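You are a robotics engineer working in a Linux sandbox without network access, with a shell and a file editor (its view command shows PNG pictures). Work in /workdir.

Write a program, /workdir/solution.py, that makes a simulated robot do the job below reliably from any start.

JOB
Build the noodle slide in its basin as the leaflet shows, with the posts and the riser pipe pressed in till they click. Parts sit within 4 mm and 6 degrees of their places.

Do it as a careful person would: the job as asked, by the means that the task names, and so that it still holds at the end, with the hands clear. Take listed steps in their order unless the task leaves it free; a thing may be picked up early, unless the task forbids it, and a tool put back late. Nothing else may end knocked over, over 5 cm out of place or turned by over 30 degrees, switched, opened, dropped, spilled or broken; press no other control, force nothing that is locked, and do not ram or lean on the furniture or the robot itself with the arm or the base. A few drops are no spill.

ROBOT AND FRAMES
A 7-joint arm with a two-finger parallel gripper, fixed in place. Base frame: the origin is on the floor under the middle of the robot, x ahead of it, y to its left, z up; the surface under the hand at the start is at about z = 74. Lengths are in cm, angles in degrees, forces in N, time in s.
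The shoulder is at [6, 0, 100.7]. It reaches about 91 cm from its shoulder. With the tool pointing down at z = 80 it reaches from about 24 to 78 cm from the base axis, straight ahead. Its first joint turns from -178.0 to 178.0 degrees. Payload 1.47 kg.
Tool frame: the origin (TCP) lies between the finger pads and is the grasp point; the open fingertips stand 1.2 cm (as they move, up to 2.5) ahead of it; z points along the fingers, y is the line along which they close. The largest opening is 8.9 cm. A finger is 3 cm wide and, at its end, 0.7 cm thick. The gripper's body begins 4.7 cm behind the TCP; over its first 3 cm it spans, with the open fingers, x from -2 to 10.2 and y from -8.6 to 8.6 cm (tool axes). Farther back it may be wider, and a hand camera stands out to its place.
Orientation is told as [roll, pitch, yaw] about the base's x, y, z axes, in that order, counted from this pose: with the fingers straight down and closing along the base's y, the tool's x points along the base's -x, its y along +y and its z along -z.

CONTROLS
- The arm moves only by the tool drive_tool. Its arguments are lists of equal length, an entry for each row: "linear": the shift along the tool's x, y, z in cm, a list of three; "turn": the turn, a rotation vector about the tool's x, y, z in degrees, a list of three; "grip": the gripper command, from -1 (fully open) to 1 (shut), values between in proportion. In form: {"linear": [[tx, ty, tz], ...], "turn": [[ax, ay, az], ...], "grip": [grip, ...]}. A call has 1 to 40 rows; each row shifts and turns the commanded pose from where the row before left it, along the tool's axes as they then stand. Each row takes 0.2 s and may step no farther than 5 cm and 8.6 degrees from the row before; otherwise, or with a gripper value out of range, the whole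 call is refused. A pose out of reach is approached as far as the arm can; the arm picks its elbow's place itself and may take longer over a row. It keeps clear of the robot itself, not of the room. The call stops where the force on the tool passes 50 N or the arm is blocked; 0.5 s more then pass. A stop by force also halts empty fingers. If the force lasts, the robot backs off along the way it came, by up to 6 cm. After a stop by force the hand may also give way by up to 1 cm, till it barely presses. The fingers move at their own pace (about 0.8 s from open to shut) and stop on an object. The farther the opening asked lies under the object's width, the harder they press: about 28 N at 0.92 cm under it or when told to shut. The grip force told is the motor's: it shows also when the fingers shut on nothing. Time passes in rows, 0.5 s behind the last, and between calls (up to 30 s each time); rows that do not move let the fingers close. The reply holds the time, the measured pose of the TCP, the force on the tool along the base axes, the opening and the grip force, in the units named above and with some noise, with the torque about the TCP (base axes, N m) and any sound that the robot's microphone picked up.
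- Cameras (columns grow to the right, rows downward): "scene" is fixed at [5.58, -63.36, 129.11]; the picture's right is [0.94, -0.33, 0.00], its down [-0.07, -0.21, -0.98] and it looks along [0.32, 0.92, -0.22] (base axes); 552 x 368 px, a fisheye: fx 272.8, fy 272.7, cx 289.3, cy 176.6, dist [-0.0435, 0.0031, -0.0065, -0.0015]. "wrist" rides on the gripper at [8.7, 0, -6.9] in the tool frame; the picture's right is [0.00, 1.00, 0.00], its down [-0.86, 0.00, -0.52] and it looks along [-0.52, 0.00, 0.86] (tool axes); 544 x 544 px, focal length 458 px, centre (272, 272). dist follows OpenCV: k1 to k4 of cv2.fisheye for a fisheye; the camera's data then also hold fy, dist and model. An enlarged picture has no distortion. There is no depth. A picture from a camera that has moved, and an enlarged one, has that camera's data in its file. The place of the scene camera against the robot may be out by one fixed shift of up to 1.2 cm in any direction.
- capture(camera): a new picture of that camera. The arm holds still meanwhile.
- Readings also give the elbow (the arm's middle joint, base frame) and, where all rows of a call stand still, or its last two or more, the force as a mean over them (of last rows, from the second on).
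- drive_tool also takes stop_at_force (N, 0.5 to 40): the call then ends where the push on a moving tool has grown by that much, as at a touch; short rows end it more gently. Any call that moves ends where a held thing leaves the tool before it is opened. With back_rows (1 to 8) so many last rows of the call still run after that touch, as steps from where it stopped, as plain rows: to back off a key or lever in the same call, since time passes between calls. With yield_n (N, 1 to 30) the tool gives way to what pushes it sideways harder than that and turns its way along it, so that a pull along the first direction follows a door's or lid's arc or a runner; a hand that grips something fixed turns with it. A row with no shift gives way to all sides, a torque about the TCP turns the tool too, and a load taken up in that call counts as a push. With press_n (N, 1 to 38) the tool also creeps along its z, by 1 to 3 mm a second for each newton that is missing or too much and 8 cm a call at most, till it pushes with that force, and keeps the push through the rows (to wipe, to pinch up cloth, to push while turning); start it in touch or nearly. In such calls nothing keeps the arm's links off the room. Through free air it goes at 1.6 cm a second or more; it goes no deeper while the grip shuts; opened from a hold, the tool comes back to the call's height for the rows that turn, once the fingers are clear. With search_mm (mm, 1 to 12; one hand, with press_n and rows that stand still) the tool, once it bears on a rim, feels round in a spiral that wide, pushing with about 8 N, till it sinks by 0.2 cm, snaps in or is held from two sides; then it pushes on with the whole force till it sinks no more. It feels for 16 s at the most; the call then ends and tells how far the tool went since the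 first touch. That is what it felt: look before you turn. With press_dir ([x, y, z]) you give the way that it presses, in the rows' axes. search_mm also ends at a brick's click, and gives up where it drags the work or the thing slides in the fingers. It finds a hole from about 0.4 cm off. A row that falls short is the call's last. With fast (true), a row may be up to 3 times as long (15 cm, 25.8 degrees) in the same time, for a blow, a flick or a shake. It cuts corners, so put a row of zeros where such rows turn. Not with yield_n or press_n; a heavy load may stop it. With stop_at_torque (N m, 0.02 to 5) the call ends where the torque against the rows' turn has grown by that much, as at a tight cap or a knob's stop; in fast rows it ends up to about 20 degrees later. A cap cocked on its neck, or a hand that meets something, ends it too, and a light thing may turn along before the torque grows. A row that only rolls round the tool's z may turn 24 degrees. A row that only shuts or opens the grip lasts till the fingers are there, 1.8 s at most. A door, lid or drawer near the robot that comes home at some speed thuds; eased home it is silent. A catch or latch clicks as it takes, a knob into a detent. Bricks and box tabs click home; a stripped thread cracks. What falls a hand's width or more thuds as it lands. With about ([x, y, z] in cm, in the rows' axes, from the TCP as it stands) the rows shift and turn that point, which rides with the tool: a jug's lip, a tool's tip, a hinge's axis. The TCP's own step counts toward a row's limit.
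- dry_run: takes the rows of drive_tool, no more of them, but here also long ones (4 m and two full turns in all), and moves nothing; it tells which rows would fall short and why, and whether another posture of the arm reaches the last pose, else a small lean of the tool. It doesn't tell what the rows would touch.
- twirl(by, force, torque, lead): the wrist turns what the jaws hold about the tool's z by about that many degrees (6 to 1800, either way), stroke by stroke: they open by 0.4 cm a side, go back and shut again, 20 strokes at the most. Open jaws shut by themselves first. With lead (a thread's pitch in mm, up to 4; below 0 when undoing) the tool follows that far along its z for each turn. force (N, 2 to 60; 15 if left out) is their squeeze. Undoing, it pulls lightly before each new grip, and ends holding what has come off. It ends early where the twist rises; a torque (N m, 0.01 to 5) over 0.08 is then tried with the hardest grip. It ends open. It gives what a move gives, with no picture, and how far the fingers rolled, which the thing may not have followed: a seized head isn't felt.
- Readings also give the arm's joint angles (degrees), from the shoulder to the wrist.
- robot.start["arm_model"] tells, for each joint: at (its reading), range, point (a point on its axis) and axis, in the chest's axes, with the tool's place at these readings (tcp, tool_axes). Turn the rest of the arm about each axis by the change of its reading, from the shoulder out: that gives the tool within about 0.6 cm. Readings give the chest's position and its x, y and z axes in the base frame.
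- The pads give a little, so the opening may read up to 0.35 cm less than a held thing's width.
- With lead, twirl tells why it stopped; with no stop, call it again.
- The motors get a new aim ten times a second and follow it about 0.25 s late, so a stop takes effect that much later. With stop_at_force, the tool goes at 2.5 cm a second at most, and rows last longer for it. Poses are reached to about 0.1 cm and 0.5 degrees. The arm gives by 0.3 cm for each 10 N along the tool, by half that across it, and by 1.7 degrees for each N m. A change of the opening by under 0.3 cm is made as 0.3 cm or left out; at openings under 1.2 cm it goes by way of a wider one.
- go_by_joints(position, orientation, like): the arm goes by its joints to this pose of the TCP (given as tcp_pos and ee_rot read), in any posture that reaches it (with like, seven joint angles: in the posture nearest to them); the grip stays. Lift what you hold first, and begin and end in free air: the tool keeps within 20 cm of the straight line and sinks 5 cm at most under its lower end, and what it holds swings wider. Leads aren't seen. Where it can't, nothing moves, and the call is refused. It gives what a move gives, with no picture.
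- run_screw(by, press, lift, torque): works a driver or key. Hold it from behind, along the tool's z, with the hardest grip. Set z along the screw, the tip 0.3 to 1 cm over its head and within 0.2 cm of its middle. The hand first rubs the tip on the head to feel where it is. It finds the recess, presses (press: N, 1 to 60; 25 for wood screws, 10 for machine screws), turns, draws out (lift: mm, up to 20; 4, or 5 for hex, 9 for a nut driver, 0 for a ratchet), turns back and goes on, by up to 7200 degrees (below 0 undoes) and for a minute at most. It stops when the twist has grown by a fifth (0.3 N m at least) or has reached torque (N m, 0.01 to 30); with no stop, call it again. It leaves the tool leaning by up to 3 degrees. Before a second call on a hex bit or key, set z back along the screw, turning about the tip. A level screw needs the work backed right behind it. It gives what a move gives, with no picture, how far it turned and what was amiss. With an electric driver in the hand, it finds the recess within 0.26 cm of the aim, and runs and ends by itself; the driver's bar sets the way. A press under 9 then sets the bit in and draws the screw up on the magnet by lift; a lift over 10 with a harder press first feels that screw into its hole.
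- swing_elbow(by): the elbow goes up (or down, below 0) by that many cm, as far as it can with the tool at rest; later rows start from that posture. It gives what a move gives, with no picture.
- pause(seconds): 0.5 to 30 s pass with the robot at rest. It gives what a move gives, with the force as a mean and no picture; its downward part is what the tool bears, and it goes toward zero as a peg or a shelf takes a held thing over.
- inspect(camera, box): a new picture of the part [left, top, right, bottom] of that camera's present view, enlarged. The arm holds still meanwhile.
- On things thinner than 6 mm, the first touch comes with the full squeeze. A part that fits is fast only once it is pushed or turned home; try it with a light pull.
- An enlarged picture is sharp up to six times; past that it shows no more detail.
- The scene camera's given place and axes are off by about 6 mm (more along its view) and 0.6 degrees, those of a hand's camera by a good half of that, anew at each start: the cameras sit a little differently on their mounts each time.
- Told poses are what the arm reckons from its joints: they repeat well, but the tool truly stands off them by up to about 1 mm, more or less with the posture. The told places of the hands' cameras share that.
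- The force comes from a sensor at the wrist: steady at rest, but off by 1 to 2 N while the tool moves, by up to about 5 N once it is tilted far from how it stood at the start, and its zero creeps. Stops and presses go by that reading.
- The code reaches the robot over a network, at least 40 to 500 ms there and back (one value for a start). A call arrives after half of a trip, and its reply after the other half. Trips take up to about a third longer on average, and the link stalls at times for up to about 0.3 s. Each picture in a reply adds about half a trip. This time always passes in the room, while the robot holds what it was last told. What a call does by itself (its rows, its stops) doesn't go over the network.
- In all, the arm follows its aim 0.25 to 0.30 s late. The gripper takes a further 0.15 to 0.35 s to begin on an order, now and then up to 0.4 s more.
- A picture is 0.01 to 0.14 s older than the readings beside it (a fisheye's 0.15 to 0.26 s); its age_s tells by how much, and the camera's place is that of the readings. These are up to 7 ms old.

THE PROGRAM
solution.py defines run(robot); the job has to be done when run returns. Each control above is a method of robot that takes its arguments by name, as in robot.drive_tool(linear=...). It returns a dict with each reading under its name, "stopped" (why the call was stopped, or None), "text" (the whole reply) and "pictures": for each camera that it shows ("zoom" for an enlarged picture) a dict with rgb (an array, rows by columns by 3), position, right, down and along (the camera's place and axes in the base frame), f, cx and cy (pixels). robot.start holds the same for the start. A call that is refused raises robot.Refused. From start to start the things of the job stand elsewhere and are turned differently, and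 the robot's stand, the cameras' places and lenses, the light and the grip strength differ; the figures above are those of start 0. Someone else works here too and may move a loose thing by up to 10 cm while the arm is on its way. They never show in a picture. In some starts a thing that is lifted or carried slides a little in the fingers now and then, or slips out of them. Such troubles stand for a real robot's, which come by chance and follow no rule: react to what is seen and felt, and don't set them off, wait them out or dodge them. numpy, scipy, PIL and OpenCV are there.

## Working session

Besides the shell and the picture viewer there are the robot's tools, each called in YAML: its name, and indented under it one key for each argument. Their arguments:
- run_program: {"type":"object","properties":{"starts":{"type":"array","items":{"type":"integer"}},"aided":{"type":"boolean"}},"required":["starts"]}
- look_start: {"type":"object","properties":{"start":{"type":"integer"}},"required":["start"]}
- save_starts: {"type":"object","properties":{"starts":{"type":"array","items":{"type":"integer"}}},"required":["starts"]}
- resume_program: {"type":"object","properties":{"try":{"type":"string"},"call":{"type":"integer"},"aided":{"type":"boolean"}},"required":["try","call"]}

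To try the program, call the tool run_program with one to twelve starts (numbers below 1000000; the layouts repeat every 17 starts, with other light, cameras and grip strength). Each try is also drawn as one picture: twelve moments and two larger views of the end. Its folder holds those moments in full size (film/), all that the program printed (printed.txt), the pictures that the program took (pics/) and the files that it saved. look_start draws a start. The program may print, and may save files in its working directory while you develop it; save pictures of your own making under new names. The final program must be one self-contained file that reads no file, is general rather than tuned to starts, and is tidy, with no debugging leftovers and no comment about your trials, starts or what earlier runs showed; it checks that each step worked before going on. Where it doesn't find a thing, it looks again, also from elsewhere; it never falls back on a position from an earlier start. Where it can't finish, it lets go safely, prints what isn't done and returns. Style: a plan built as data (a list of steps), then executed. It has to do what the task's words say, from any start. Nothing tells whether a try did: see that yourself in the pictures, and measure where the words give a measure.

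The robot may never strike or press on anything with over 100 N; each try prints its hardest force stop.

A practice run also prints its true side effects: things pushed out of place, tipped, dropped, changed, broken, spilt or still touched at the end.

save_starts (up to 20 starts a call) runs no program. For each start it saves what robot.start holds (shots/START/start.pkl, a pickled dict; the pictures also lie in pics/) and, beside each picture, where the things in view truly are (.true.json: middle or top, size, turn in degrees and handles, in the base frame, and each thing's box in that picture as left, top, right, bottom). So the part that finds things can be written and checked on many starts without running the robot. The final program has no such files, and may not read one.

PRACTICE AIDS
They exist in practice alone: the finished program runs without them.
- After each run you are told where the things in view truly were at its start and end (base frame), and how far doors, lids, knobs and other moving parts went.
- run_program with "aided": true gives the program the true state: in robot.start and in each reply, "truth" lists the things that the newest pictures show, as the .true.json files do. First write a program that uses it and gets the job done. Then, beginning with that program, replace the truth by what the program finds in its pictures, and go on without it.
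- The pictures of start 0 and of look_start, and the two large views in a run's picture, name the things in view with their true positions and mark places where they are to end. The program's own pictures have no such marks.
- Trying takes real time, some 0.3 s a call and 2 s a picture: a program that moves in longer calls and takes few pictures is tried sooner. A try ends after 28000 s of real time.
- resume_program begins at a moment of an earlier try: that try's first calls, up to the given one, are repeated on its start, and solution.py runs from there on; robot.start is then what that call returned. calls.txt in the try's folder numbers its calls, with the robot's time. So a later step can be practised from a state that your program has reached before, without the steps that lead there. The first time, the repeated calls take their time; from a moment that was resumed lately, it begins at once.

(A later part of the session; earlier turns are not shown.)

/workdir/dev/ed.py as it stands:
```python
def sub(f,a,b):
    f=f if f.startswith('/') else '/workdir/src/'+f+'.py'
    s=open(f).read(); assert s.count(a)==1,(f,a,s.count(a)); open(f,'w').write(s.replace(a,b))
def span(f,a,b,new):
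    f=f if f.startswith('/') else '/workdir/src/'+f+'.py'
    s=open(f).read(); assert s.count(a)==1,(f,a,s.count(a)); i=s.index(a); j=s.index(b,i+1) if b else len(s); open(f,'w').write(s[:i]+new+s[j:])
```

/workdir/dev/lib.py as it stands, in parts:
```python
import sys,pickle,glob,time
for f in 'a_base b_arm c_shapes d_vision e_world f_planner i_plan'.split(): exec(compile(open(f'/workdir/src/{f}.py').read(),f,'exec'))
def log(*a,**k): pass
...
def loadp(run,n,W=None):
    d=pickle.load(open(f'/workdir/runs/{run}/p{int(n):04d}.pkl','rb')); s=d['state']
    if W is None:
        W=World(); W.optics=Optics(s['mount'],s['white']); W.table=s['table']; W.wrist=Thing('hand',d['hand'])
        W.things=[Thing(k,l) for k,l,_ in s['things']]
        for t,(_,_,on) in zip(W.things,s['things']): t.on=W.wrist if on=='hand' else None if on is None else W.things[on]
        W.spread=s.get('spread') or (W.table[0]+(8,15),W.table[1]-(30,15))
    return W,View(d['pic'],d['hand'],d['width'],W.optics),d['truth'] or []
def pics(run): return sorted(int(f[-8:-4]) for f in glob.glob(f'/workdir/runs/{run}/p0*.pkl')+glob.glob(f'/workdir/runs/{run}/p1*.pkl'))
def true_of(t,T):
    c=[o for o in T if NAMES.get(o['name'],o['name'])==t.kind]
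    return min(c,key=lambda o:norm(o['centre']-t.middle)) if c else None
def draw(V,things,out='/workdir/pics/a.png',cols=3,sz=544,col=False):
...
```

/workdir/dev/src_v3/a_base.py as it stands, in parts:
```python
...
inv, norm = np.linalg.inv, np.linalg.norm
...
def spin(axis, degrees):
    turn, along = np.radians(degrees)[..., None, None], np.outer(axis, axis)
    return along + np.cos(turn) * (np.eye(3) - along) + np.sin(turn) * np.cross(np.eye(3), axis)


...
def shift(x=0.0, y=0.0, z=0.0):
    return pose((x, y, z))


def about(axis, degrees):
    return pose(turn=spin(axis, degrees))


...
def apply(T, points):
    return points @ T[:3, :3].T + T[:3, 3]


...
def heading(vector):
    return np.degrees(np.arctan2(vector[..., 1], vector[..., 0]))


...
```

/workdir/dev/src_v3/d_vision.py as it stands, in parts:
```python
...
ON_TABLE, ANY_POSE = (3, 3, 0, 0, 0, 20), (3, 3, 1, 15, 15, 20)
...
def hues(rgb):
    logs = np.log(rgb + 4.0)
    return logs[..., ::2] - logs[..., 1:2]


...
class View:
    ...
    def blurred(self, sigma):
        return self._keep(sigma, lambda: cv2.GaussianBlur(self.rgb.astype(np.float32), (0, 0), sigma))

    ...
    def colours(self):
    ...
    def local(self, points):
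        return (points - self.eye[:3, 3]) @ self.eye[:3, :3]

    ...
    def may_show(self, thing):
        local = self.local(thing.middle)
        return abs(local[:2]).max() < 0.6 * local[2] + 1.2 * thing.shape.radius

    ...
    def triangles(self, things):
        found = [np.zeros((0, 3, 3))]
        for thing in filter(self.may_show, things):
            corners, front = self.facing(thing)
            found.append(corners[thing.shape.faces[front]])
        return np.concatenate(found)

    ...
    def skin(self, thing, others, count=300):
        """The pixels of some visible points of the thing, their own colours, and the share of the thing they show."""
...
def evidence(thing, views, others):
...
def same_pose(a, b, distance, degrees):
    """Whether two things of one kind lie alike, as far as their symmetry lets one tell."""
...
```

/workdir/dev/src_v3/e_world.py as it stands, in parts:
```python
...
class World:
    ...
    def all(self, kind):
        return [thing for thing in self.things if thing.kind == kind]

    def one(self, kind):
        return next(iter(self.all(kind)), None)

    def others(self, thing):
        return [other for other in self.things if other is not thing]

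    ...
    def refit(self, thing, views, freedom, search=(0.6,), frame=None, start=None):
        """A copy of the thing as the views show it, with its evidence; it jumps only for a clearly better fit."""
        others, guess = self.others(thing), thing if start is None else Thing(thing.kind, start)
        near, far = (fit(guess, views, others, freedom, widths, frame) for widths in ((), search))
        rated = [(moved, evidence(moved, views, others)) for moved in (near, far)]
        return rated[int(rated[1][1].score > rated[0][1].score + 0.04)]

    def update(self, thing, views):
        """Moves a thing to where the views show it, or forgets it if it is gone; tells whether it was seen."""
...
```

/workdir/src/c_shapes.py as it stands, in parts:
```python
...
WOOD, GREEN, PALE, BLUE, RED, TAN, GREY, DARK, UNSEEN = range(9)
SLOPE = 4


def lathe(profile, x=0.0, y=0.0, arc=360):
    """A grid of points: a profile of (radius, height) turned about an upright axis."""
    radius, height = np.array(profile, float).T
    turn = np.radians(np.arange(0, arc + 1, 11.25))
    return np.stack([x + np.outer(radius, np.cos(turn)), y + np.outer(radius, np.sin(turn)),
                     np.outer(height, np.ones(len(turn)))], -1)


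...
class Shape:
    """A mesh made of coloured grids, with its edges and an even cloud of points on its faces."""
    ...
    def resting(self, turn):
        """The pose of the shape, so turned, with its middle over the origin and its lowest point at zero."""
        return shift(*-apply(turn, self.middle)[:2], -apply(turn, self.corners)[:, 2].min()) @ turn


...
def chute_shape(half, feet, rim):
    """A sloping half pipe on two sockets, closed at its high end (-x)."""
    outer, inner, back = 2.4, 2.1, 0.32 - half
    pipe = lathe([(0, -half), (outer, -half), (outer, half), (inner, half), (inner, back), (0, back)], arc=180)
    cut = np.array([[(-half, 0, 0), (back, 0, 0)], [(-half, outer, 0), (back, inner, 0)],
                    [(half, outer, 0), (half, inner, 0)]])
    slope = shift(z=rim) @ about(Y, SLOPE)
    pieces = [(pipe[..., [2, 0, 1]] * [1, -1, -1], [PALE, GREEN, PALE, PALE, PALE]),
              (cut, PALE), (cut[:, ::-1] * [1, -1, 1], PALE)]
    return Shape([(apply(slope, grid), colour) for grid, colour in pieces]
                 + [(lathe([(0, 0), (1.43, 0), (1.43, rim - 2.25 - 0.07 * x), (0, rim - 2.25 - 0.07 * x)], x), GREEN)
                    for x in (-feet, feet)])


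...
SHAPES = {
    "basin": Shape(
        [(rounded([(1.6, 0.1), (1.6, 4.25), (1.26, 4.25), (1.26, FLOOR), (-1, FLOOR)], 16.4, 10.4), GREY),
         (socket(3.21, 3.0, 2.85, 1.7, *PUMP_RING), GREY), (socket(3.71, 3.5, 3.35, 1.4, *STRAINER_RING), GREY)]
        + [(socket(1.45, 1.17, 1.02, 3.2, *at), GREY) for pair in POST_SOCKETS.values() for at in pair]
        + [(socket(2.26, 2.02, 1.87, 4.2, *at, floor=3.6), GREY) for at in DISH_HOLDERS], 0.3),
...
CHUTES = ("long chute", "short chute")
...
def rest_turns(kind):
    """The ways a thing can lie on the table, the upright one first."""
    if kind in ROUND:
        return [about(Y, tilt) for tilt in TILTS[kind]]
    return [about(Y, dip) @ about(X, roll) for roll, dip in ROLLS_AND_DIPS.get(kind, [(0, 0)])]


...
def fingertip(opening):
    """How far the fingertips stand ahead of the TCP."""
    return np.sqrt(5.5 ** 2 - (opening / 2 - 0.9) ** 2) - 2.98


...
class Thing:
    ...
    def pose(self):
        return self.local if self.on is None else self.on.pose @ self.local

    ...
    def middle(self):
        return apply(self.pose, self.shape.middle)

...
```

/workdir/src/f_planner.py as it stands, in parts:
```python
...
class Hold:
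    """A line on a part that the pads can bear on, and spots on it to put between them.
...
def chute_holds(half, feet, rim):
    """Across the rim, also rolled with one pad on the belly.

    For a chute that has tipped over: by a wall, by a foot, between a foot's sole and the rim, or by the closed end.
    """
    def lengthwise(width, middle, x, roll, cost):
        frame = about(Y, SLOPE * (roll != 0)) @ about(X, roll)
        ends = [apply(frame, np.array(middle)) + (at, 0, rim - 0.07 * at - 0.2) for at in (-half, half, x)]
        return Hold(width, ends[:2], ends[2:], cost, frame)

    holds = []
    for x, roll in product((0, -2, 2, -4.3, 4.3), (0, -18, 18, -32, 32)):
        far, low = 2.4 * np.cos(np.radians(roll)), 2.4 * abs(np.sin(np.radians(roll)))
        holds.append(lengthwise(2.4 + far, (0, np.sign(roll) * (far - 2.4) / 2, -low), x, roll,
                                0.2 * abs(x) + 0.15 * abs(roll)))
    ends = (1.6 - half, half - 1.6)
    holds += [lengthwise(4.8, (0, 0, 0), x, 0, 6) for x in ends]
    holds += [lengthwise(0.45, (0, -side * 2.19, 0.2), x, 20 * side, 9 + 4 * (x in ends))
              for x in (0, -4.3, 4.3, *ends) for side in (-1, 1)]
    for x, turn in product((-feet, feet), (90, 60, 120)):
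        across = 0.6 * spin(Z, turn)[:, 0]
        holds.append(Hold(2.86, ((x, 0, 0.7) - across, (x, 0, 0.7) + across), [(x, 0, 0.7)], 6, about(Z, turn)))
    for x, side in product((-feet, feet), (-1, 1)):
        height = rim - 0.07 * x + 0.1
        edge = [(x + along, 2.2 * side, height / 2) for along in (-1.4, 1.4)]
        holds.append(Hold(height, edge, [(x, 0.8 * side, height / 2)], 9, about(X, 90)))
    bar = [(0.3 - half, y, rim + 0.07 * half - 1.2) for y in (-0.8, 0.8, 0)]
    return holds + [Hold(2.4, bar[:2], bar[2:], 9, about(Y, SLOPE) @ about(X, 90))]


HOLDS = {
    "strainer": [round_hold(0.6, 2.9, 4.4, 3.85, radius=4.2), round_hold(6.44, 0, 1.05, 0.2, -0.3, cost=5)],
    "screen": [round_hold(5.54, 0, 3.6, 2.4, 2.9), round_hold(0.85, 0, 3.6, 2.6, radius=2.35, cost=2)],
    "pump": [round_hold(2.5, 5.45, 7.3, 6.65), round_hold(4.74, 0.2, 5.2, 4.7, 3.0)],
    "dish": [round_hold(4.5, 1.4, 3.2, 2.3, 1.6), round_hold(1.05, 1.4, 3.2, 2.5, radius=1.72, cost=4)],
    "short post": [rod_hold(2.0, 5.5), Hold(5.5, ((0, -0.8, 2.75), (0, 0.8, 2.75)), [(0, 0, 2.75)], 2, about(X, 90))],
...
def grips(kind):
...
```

View /workdir/pics/a.png

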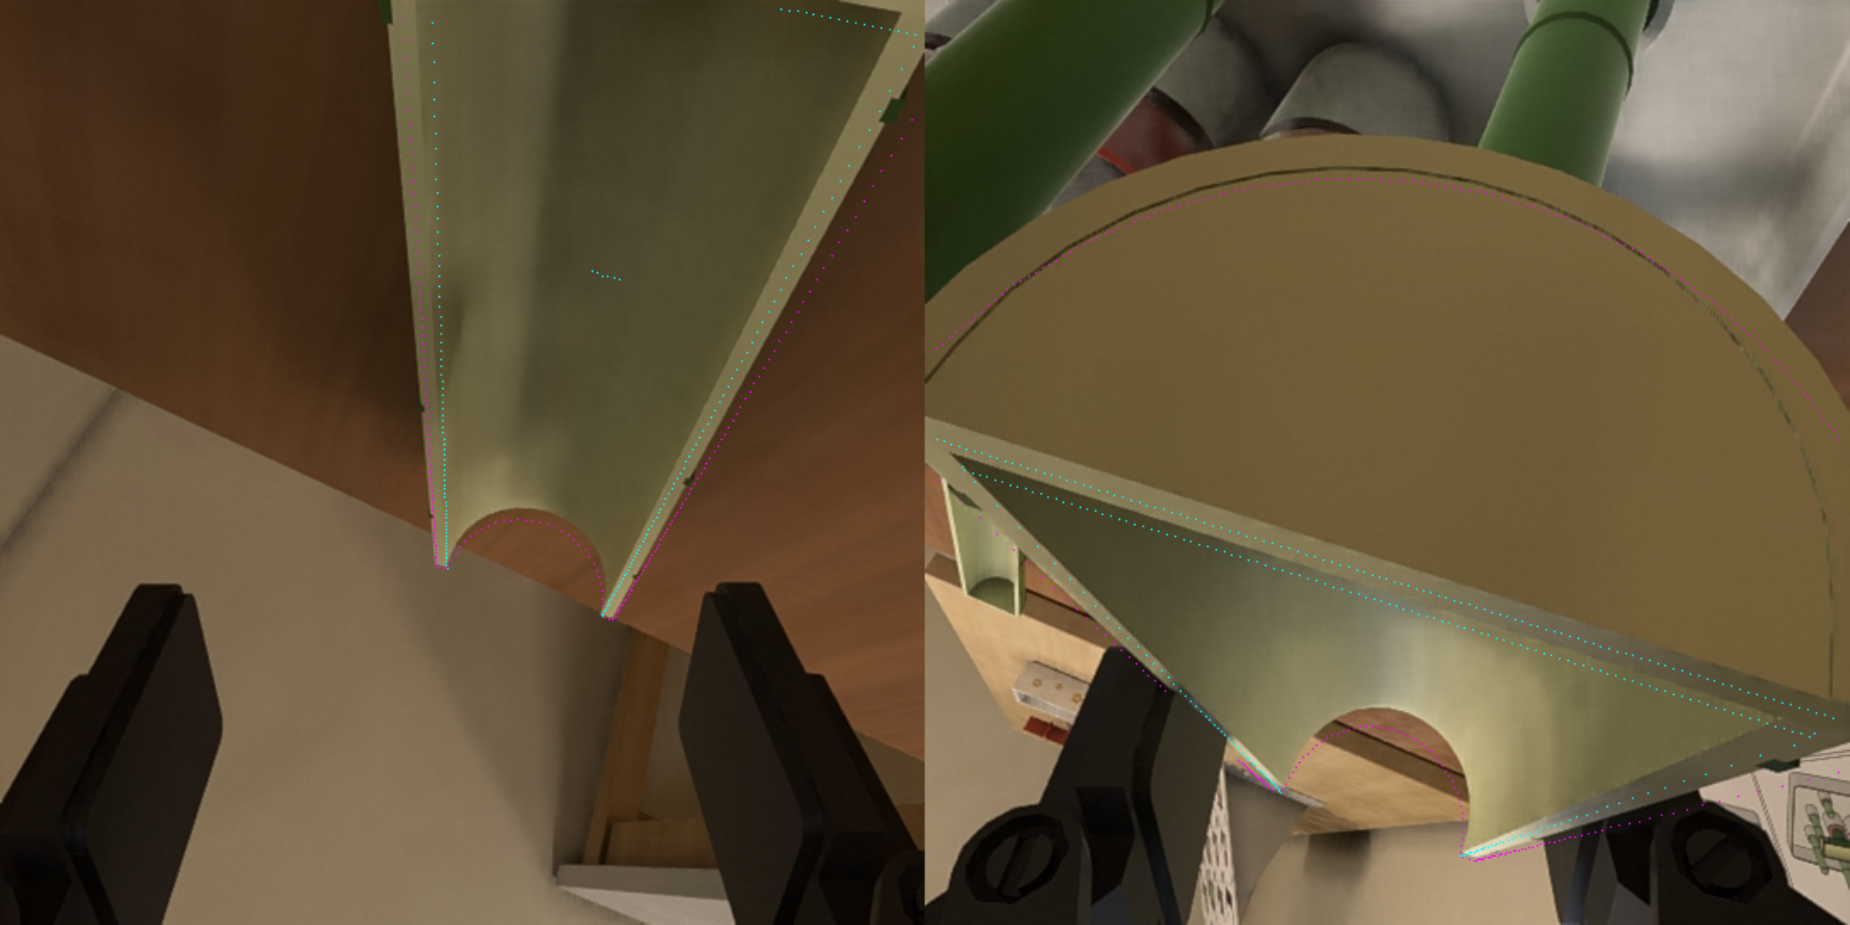

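```bash
cd /workdir && cat > /tmp/t.py <<'EOF'
exec(open('/workdir/dev/lib.py').read())
import re,random
from multiprocessing import Pool
def chute_shape2(half, feet, rim, wall, outer=2.4, inner=2.1):
    back = 0.32 - half
    pipe = lathe([(0, -half), (outer, -half), (outer, half), (inner, half), (inner, back), (0, back)], arc=180)
    pipe = np.concatenate([pipe[:, :1], pipe + (0, wall, 0), pipe[:, -1:]], 1)
    cut = np.array([[(-half, 0, 0), (back, 0, 0)], [(-half, outer, 0), (back, inner, 0)],
                    [(half, outer, 0), (half, inner, 0)]])
    slope = shift(z=rim) @ about(Y, SLOPE)
    pieces = [(pipe[..., [2, 0, 1]] * [1, -1, -1], [PALE, GREEN, PALE, PALE, PALE]),
              (cut, PALE), (cut[:, ::-1] * [1, -1, 1], PALE)]
    return Shape([(apply(slope, grid), colour) for grid, colour in pieces]
                 + [(lathe([(0, 0), (1.43, 0), (1.43, rim - 2.25 -wall - 0.07 * x), (0, rim - 2.25 -wall- 0.07 * x)], x), GREEN)
                    for x in (-feet, feet)])
cases=[]
for f in sorted(glob.glob('/workdir/runs/02[5-9]_*/log.txt')):
    run=f.split('/')[-2]; have=set(pics(run)); last=None
    for l in open(f):
        m=re.match(r'#(\d+) \S+ (update|check|gripped|held) (long chute|short chute)?',l)
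        if m and m[2]=='gripped': last=m[3]
        elif m and int(m[1]) in have and (m[3] or m[2]=='held' and last): cases.append((run,int(m[1]),m[3] or last,m[2]))
cases=sorted(set(cases)); random.seed(1); random.shuffle(cases); cases=cases[:260]
WALLS=(0,0.15,0.25,0.35,0.45)
S={w:{'long chute':chute_shape2(11.27,5.5,4.69,w),'short chute':chute_shape2(8.0,3.4,4.55,w)} for w in WALLS}
def job(c):
    run,n,kind,what=c
    W,V,T=loadp(run,n)
    ts=[t for t in W.all(kind) if (t.on is W.wrist)==(what=='held') and V.may_show(t)]
    if not ts: return None
    t=min(ts,key=lambda t:norm(V.local(t.middle)[:2])); o=true_of(t,T)
    if o is None: return None
    out=[]
    for w in WALLS:
        SHAPES.update(S[w])
        m,e=W.refit(t,[V],(0.4,0.4,0.2,2,2,2),(0.6,))
        out.append((e.edges,norm((m.middle-o['centre'])),e.seen))
    return what,'up' if t.tilt<20 else 'side' if t.tilt<120 else 'belly',np.array(out)
with Pool(4) as p: R=[r for r in p.map(job,cases) if r and r[2][0,2]>0.4]
for key in sorted({r[:2] for r in R}):
    A=np.array([r[2] for r in R if r[:2]==key])
    print(key,len(A),'edges',A[:,:,0].mean(0).round(3),'err med',np.median(A[:,:,1],0).round(2),'p90',np.percentile(A[:,:,1],90,axis=0).round(2))
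EOF
nproc; time OMP_NUM_THREADS=1 OPENBLAS_NUM_THREADS=1 python /tmp/t.py
```

```text
2
('check', 'up') 31 edges [0.829 0.838 0.847 0.848 0.845] err med [0.12 0.14 0.13 0.13 0.14] p90 [0.21 0.24 0.18 0.18 0.18]
('held', 'belly') 6 edges [0.648 0.688 0.695 0.758 0.7  ] err med [0.19 0.23 0.28 0.14 0.18] p90 [0.42 0.57 0.44 0.31 0.5 ]
('held', 'side') 10 edges [0.676 0.733 0.714 0.759 0.733] err med [0.19 0.41 0.24 0.15 0.22] p90 [0.9  0.83 0.41 0.37 0.39]
('held', 'up') 56 edges [0.698 0.695 0.696 0.692 0.688] err med [0.18 0.18 0.17 0.17 0.16] p90 [0.58 0.53 0.43 0.42 0.56]
('update', 'belly') 12 edges [0.691 0.736 0.769 0.783 0.752] err med [0.35 0.34 0.21 0.2  0.23] p90 [0.55 0.43 0.34 0.28 0.28]
('update', 'side') 26 edges [0.662 0.71  0.743 0.804 0.791] err med [0.17 0.17 0.18 0.18 0.19] p90 [0.25 0.25 0.34 0.28 0.24]
('update', 'up') 101 edges [0.823 0.831 0.838 0.838 0.831] err med [0.15 0.15 0.14 0.13 0.13] p90 [0.27 0.23 0.23 0.23 0.21]
real	0m58.207s
user	1m50.907s
sys	0m1.848s
```

```bash
cd /workdir && cp -r src dev/src_v4 && cat > /tmp/g.py <<'EOF'
exec(open('/workdir/dev/lib.py').read())
from collections import Counter
for k in CHUTES:
    print(k, sorted(Counter(round(g.width,2) for g in grips(k)).items()))
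    s=SHAPES[k]
    print('  rest mids',[round(apply(s.resting(t),s.middle)[2],2) for t in rest_turns(k)], s.low.round(2), s.high.round(2))
EOF
python /tmp/g.py
PYTHONPATH=dev python - <<'EOF'
from ed import *
import inspect, ed
print(inspect.getsource(ed))
EOF
grep -h "gripped .* chute" runs/0[12][0-9]_*/log.txt | sed -E 's/.*gripped (.*) chute ([0-9.]+) .*w: ([0-9.]+).*/\1 \2 \3/' | sort | awk '{k=$1" "$2; a[k]=a[k]" "$3} END{for(k in a) print k":"a[k]}' | cut -c1-200
```

```text
long chute [(0.45, 271), (2.4, 130), (2.86, 463), (4.41, 105), (np.float64(4.44), 495), (np.float64(4.68), 708), (np.float64(4.8), 639), (5.17, 102)]
  rest mids [np.float64(2.74), np.float64(2.09), np.float64(2.09), np.float64(1.95)] [-11.41  -2.4    0.  ] [11.24  2.4   5.48]
short chute [(0.45, 287), (2.4, 131), (2.86, 427), (4.41, 112), (np.float64(4.44), 288), (np.float64(4.68), 818), (np.float64(4.8), 701), (4.89, 109)]
  rest mids [np.float64(2.55), np.float64(2.02), np.float64(2.02), np.float64(2.0)] [-8.15 -2.4   0.  ] [7.98 2.4  5.11]
def sub(f,a,b):
    f=f if f.startswith('/') else '/workdir/src/'+f+'.py'
    s=open(f).read(); assert s.count(a)==1,(f,a,s.count(a)); open(f,'w').write(s.replace(a,b))
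def span(f,a,b,new):
    f=f if f.startswith('/') else '/workdir/src/'+f+'.py'
    s=open(f).read(); assert s.count(a)==1,(f,a,s.count(a)); i=s.index(a); j=s.index(b,i+1) if b else len(s); open(f,'w').write(s[:i]+new+s[j:])

long 4.68: 4.77
long 0.45: 0.32 0.35 0.35 0.35 0.39 0.4 0.43 0.44 0.48 0.48 0.48 0.48 0.48
short 4.80: 4.75 4.76 4.76 4.76 4.76 4.76 4.76 4.76 4.76 4.77 4.77 4.79 4.79 4.8 4.8 4.8 4.8 4.8 4.8 4.8 4.8 4.8 4.8 4.81 4.81 4.81 4.81 4.81 4.81
short 2.86: 2.88 2.88
short 0.45: 0.36 0.36 0.44 0.47 0.51
long 4.80: 4.75 4.75 4.75 4.75 4.75 4.75 4.75 4.75 4.75 4.75 4.75 4.75 4.75 4.75 4.75 4.75 4.75 4.76 4.76 4.76 4.76 4.76 4.76 4.76 4.76 4.76 4.76 4.76 4.76 4.76 4.76 4.76 4.76 4.76 4.76 4.76 4.76 4.76
short 4.68: 4.75 4.75 4.76 4.76 4.76 4.77 4.77 4.8 4.8
long 2.86: 2.87 2.88 2.88 2.88 2.88 2.88 2.88 2.88 2.89 2.89 2.89 2.89 2.9 2.93
```

```bash
cd /workdir && PYTHONPATH=dev python - <<'EOF'
from ed import *
sub('c_shapes','SLOPE = 4\n','SLOPE, WALL = 4, 0.35\n')
sub('c_shapes','''    """A sloping half pipe on two sockets, closed at its high end (-x)."""''','''    """A sloping half pipe with low straight walls, on two sockets, closed at its high end (-x)."""''')
sub('c_shapes','''arc=180)
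    cut =''','''arc=180)
    pipe = np.concatenate([pipe[:, :1], pipe + WALL * Y, pipe[:, -1:]], 1)
    cut =''')
sub('c_shapes','(1.43, rim - 2.25 - 0.07 * x), (0, rim - 2.25 - 0.07 * x)]','(1.43, rim - 2.55 - 0.07 * x), (0, rim - 2.55 - 0.07 * x)]')
sub('f_planner','''        far, low = 2.4 * np.cos(np.radians(roll)), 2.4 * abs(np.sin(np.radians(roll)))
        holds.append(lengthwise(2.4 + far, (0, np.sign(roll) * (far - 2.4) / 2, -low), x, roll,
                                0.2 * abs(x) + 0.15 * abs(roll)))
''','''        edge = spin(X, abs(roll)) @ (0, 2.4, -WALL)
        holds.append(lengthwise(2.4 + edge[1], (0, np.sign(roll) * (edge[1] - 2.4) / 2, -max(edge[2] + WALL, 0)), x,
                                roll, 0.2 * abs(x) + 0.15 * abs(roll)))
''')
EOF
python /tmp/g.py
python - <<'EOF'
exec(open('/workdir/dev/lib.py').read())
# cross-sections of the rolled and wall holds
im=np.full((500,1500,3),255,'u1')
hs=[h for h in HOLDS['short chute'] if abs(h.spots[0][0])<0.5 and h.frame[2,2]>0.5 and h.width<4.9][:7]
for i,h in enumerate(hs):
    T=pose(h.spots[0])@h.frame
    p=apply(inv(T),SHAPES['short chute'].points); p=p[abs(p[:,0])<1.5]
    c=np.array([110+i*210,220])
    for q in p: cv2.circle(im,tuple((c+q[1:]*[35,-35]).astype(int)),1,(0,120,0),-1)
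    for s in (-1,1): cv2.line(im,tuple((c+np.array([s*h.width/2,2])*[35,-35]).astype(int)),tuple((c+np.array([s*h.width/2,-0.8])*[35,-35]).astype(int)),(0,0,255),1)
    cv2.putText(im,f'{h.width:.2f}',(c[0]-30,40),0,0.7,(0,0,0))
cv2.imwrite('/workdir/pics/a.png',im)
EOF
```

```text
long chute [(0.45, 444), (2.86, 362), (4.41, 104), (np.float64(4.62), 479), (np.float64(4.79), 700), (np.float64(4.8), 636), (5.17, 102)]
  rest mids [np.float64(2.74), np.float64(2.09), np.float64(2.09), np.float64(1.95)] [-11.43  -2.4    0.  ] [11.24  2.4   5.48]
short chute [(0.45, 485), (2.86, 266), (4.41, 110), (np.float64(4.62), 285), (np.float64(4.79), 800), (np.float64(4.8), 683), (4.89, 109)]
  rest mids [np.float64(2.55), np.float64(2.03), np.float64(2.03), np.float64(2.0)] [-8.17 -2.4   0.  ] [7.98 2.4  5.11]
```

View /workdir/pics/a.png

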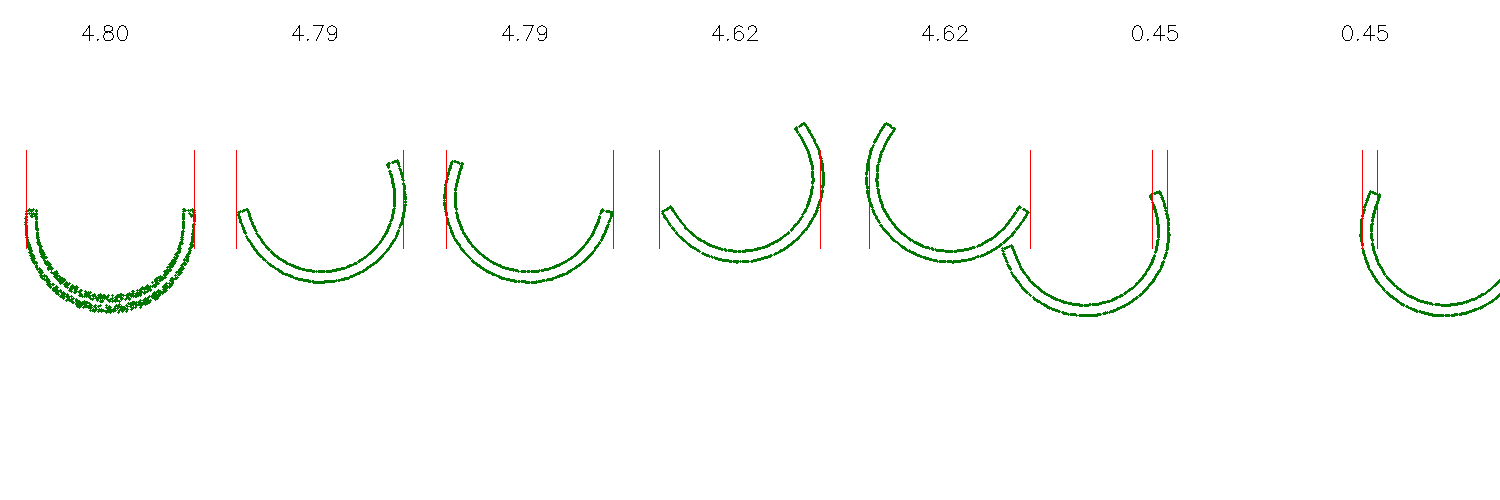

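```bash
cd /workdir && PYTHONPATH=dev python - <<'EOF'
from ed import *
span('f_planner','        ends = [apply(frame, np.array(middle))','    for x, turn in product((-feet','''        ends = [apply(frame, np.array(middle)) + (at, 0, rim - 0.07 * at - WALL) for at in (-half, half, x)]
        return Hold(width, ends[:2], ends[2:], cost, frame)

    holds = []
    for x, roll in product((0, -2, 2, -4.3, 4.3), (0, -18, 18, -32, 32)):
        _, far, high = spin(X, -abs(roll)) @ (0, 2.4, WALL)
        holds.append(lengthwise(2.4 + far, (0, np.sign(roll) * (far - 2.4) / 2, high - 0.2), x, roll,
                                0.2 * abs(x) + 0.15 * abs(roll)))
    ends = (1.6 - half, half - 1.6)
    holds += [lengthwise(4.8, (0, 0, WALL - 0.2), x, 0, 6) for x in ends]
    holds += [lengthwise(0.45, (0, -side * 2.17, WALL), x, 20 * side, 9 + 4 * (x in ends))
              for x in (0, -4.3, 4.3, *ends) for side in (-1, 1)]
''')
sub('f_planner','''    bar = [(0.3 - half, y, rim + 0.07 * half - 1.2) for y in (-0.8, 0.8, 0)]
    return holds + [Hold(2.4, bar''','''    bar = [(0.3 - half, y, rim + 0.07 * half - 1.2 - WALL / 2) for y in (-0.8, 0.8, 0)]
    return holds + [Hold(2.4 + WALL, bar''')
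EOF
python /tmp/g.py
python - <<'EOF'
exec(open('/workdir/dev/lib.py').read())
im=np.full((400,1500,3),255,'u1')
hs=[h for h in HOLDS['short chute'] if abs(h.spots[0][0])<0.5 and h.frame[2,2]>0.5 and h.width<4.9][:7]
for i,h in enumerate(hs):
    T=pose(h.spots[0])@h.frame
    p=apply(inv(T),SHAPES['short chute'].points); p=p[abs(p[:,0])<1.5]
    c=np.array([110+i*210,220])
    for q in p: cv2.circle(im,tuple((c+q[1:]*[35,-35]).astype(int)),1,(0,120,0),-1)
    for s in (-1,1): cv2.line(im,tuple((c+np.array([s*h.width/2,2])*[35,-35]).astype(int)),tuple((c+np.array([s*h.width/2,-0.8])*[35,-35]).astype(int)),(0,0,255),1)
    cv2.putText(im,f'{h.width:.2f}',(c[0]-30,40),0,0.7,(0,0,0))
cv2.imwrite('/workdir/pics/a.png',im)
EOF
grep -h "pressed" runs/0[012][0-9]_*/log.txt | grep -E "snap|click" | awk '{print $4}' | sort | uniq -c; grep -hE "searched \(|lowered" runs/0[012][0-9]_*/log.txt | grep -cE "snap|click"; grep -h -B3 -E "pressed (30|37).*(snap|click)" runs/0[012][0-9]_*/log.txt | cut -c1-170 | tail -30
```

```text
long chute [(0.45, 436), (2.75, 130), (2.86, 362), (4.41, 104), (np.float64(4.62), 488), (np.float64(4.79), 720), (np.float64(4.8), 636), (5.17, 102)]
  rest mids [np.float64(2.74), np.float64(2.09), np.float64(2.09), np.float64(1.95)] [-11.43  -2.4    0.  ] [11.24  2.4   5.48]
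short chute [(0.45, 468), (2.75, 130), (2.86, 266), (4.41, 110), (np.float64(4.62), 339), (np.float64(4.79), 811), (np.float64(4.8), 683), (4.89, 109)]
  rest mids [np.float64(2.55), np.float64(2.03), np.float64(2.03), np.float64(2.0)] [-8.17 -2.4   0.  ] [7.98 2.4  5.11]
      1 (-0.06
      1 (-0.08
      1 (0.46
    118 22
      1 30
      1 79.50
      1 79.53
      1 79.56
      1 79.69
      1 79.73
      1 79.78
      1 79.81
      2 79.83
      1 79.87
      1 79.91
      1 80.09
      1 80.40
      1 80.80
      1 83.38
      1 83.67
      1 83.70
      1 83.92
      1 84.02
      1 84.08
      2 84.13
      1 84.40
      1 84.41
      1 84.45
      1 84.66
      1 85.23
      1 85.35
      1 85.37
      2 87.65
      1 87.84
      1 87.94
      1 87.95
      1 87.97
      1 88.03
      1 88.05
      1 88.17
      1 88.18
      1 88.19
      1 88.20
      1 88.31
      1 88.43
      2 88.60
      1 88.63
      1 88.73
      1 88.81
      1 88.82
      1 88.88
      2 88.91
      1 89.05
      1 89.16
      1 89.17
      1 89.19
      1 89.25
      1 94.80
      1 94.98
      1 95.00
      1 95.40
      1 95.87
      1 96.30
      1 96.40
      1 96.43
      1 96.45
      1 96.46
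      1 96.48
      1 96.52
      1 96.53
      1 96.77
59
#198 324s held (-0.01 0.03 -0.05 -0.06 0.11 -0.08) [s1.0 c1.00 e0.83 k0.99] TRUE-EST (0 0.04 0.07) tilt 0
#200 332s lowered (-0.01 0.01 0.18) F: [0.6, 0.5, 1.3] | w: 1.99 | stopped in row 28: touch
#201 335s pressed 22 85.46 F: [-5.4, -1.0, 20.4] | mean force: [-5.41, -0.9, 18.08] | w: 1.99
#202 337s pressed 30 84.74 F: [-7.1, -1.3, 27.1] | mean force: [-7.9, -1.39, 25.85] | w: 1.99 | heard: snap
```

View /workdir/pics/a.png

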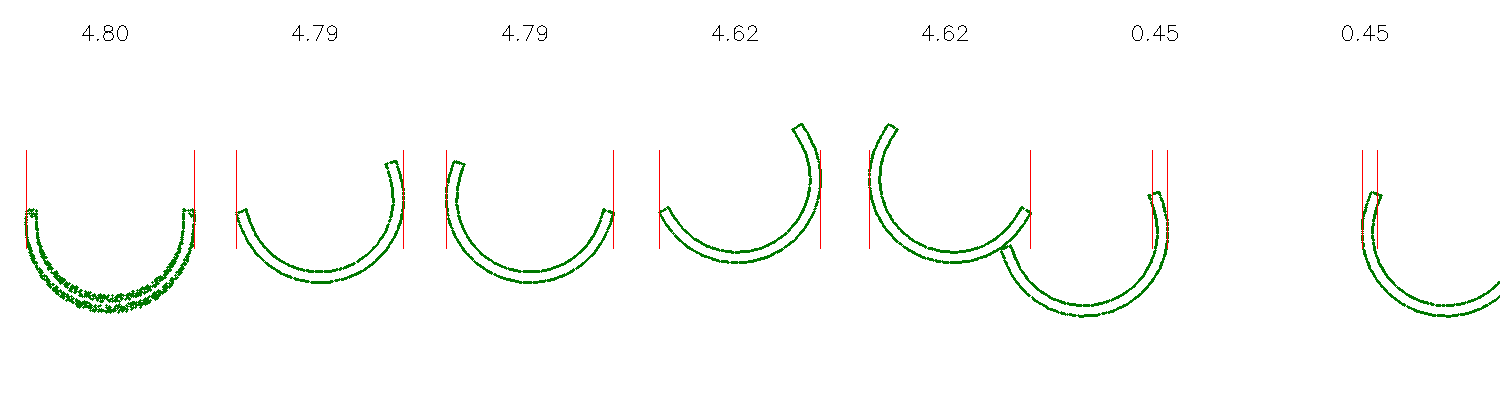

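```bash
cd /workdir && cat > /tmp/t.py <<'EOF'
exec(open('/workdir/dev/lib.py').read())
from collections import Counter
W,V,T=loadp('029_start10',753)
t=[t for t in W.things if t.on is W.wrist][0]; o=true_of(t,T)
pinch=V.hand@shift(z=fingertip(4.76)-1)
m,e=W.refit(t,[V],(0.25,0.08,0.3,0.7,3,1),(0.5,),pinch); print(e,(o['centre']-m.middle).round(2))
px,cols,_=V.skin(m,V.triangles([])); print(Counter(V.colours[px[:,1],px[:,0]].tolist()), hues(V.blurred(0.7)[200,300])-W.optics.white)
W,V,T=loadp('029_start10',710)
t=W.one('short chute'); print(W.update(t,[V]),(true_of(t,T)['centre']-t.middle).round(2),evidence(t,[V],[]))
W,V,T=loadp('029_start4',502)
t=[t for t in W.things if t.on is W.wrist][0]; o=true_of(t,T)
pinch=V.hand@shift(z=fingertip(4.76)-1)
m,e=W.refit(t,[V],(0.25,0.08,0.3,0.7,3,1),(0.5,),pinch); print(e,(o['centre']-m.middle).round(2),(o['centre']-t.middle).round(2),o['yaw'],heading(m.pose[:3,0]),o['tilt'],m.tilt)
W2,V2,T2=loadp('029_start0',641)
t2=[t for t in W2.things if t.on is W2.wrist][0]
draw([V],[m],'/tmp/1.png'); draw([V2],[t2],'/tmp/2.png')
cv2.imwrite('/workdir/pics/a.png',np.hstack([cv2.imread('/tmp/1.png'),cv2.imread('/tmp/2.png')]))
EOF
python /tmp/t.py
```

```text
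Evidence(seen=np.float64(0.925), colour=np.float64(0.4594594594594595), edges=np.float64(0.4441197750099705), contour=np.float64(0.34048988945937536)) [ 0.01 -0.02  0.07]
Counter({2: 17, 5: 17, 6: 3}) [ 0.12971047 -0.42359716]
True [-0.13 -0.   -0.05] Evidence(seen=np.float64(0.865979381443299), colour=np.float64(0.9464285714285715), edges=np.float64(0.48118884901219544), contour=np.float64(0.9825499219255872))
Evidence(seen=np.float64(1.0), colour=np.float64(1.0), edges=np.float64(0.6203051205643183), contour=np.float64(0.5789648908229835)) [-0.21 -0.06 -0.01] [-0.15 -0.04 -0.07] -168.0 -167.6311451552912 3 1.154920546570432
```

View /workdir/pics/a.png

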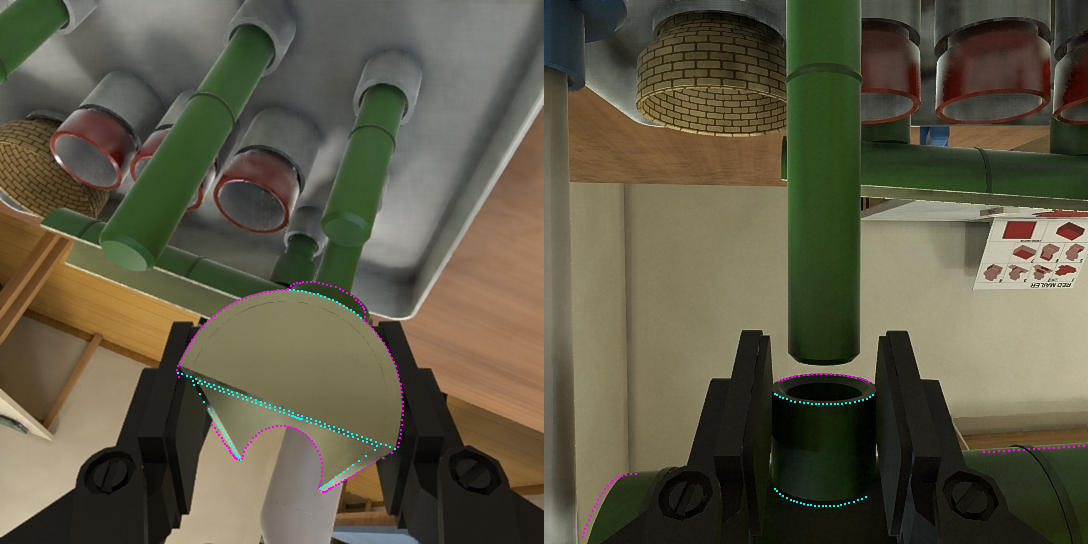

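```bash
cd /workdir && cat > /tmp/t.py <<'EOF'
exec(open('/workdir/dev/lib.py').read())
run='029_start0'
P=pics(run); print([p for p in P if 640<p<700])
def load(ns):
    W,V,T=loadp(run,ns[0]); Vs=[V]+[loadp(run,n,W)[1] for n in ns[1:]]
    return W,Vs,T+loadp(run,ns[-1],W)[2]
for ns in ([648],[p for p in P if 678<p<=687]):
    W,Vs,T=load(ns)
    t=max(W.all('long chute'),key=lambda t:t.middle[2]); o=true_of(t,T)
    print(ns,evidence(t,Vs,W.others(t)))
    for fr,se in (((0.5,0.5,0.15*len(ns),4,4,4),(0.6,)),((0.5,0.5,0.15*len(ns),4,4,4),(1.2,0.5)),((1,1,0.3*len(ns),10,10,6),(1.5,0.5)),(ANY_POSE,(1.5,0.5)),(ANY_POSE,(2,1.2,0.5))):
        m,e=W.refit(t,Vs,fr,se)
        print('  ',fr,se,f'e{e.edges:.2f} sc{e.score:.2f}',(o['centre']-m.middle).round(2),round(m.tilt,1),same_pose(m,t,0.42,6))
EOF
python /tmp/t.py; grep -n "def same_pose" -A12 src/d_vision.py
```

```text
[641, 648, 655, 659, 667, 669, 677, 681, 684, 687, 690, 694]
[648] Evidence(seen=np.float64(0.6190476190476191), colour=np.float64(0.8076923076923077), edges=np.float64(0.20815435048015024), contour=np.float64(0.16256815354737747))
   (0.5, 0.5, 0.15, 4, 4, 4) (0.6,) e0.65 sc0.63 [-0.23  1.03  0.02] 8.5 False
   (0.5, 0.5, 0.15, 4, 4, 4) (1.2, 0.5) e0.85 sc0.86 [-0.13 -0.03  0.17] 16.3 False
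   (1, 1, 0.3, 10, 10, 6) (1.5, 0.5) e0.75 sc0.70 [-0.25  0.62  0.11] 12.2 False
   (3, 3, 1, 15, 15, 20) (1.5, 0.5) e0.73 sc0.66 [-0.27  0.75  0.09] 11.3 False
   (3, 3, 1, 15, 15, 20) (2, 1.2, 0.5) e0.73 sc0.67 [-0.26  0.72  0.09] 11.4 False
[681, 684, 687] Evidence(seen=np.float64(0.949748743718593), colour=np.float64(0.7184602522184707), edges=np.float64(0.36431822369562444), contour=np.float64(0.19620382345333026))
   (0.5, 0.5, 0.44999999999999996, 4, 4, 4) (0.6,) e0.51 sc0.37 [-0.15  0.34  0.19] 1.7 False
   (0.5, 0.5, 0.44999999999999996, 4, 4, 4) (1.2, 0.5) e0.80 sc0.73 [-0.05 -0.04 -0.05] 10.5 False
   (1, 1, 0.8999999999999999, 10, 10, 6) (1.5, 0.5) e0.79 sc0.73 [-0.22 -0.06 -0.05] 10.7 False
   (3, 3, 1, 15, 15, 20) (1.5, 0.5) e0.80 sc0.73 [-0.07 -0.03 -0.04] 11.0 False
   (3, 3, 1, 15, 15, 20) (2, 1.2, 0.5) e0.85 sc0.74 [0.46 0.18 0.05] 15.9 False
439:def same_pose(a, b, distance, degrees):
440-    """Whether two things of one kind lie alike, as far as their symmetry lets one tell."""
441-    if a.kind in ROUND:
442-        turned = angle(a.pose[:3, 2], b.pose[:3, 2])
443-        turned = min(turned, 180 - turned) if a.kind in ENDS_ALIKE else turned
444-    else:
445-        turned = apart(a.pose, b.pose)[1]
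446-    return norm(a.middle - b.middle) < distance and turned < degrees
447-
```

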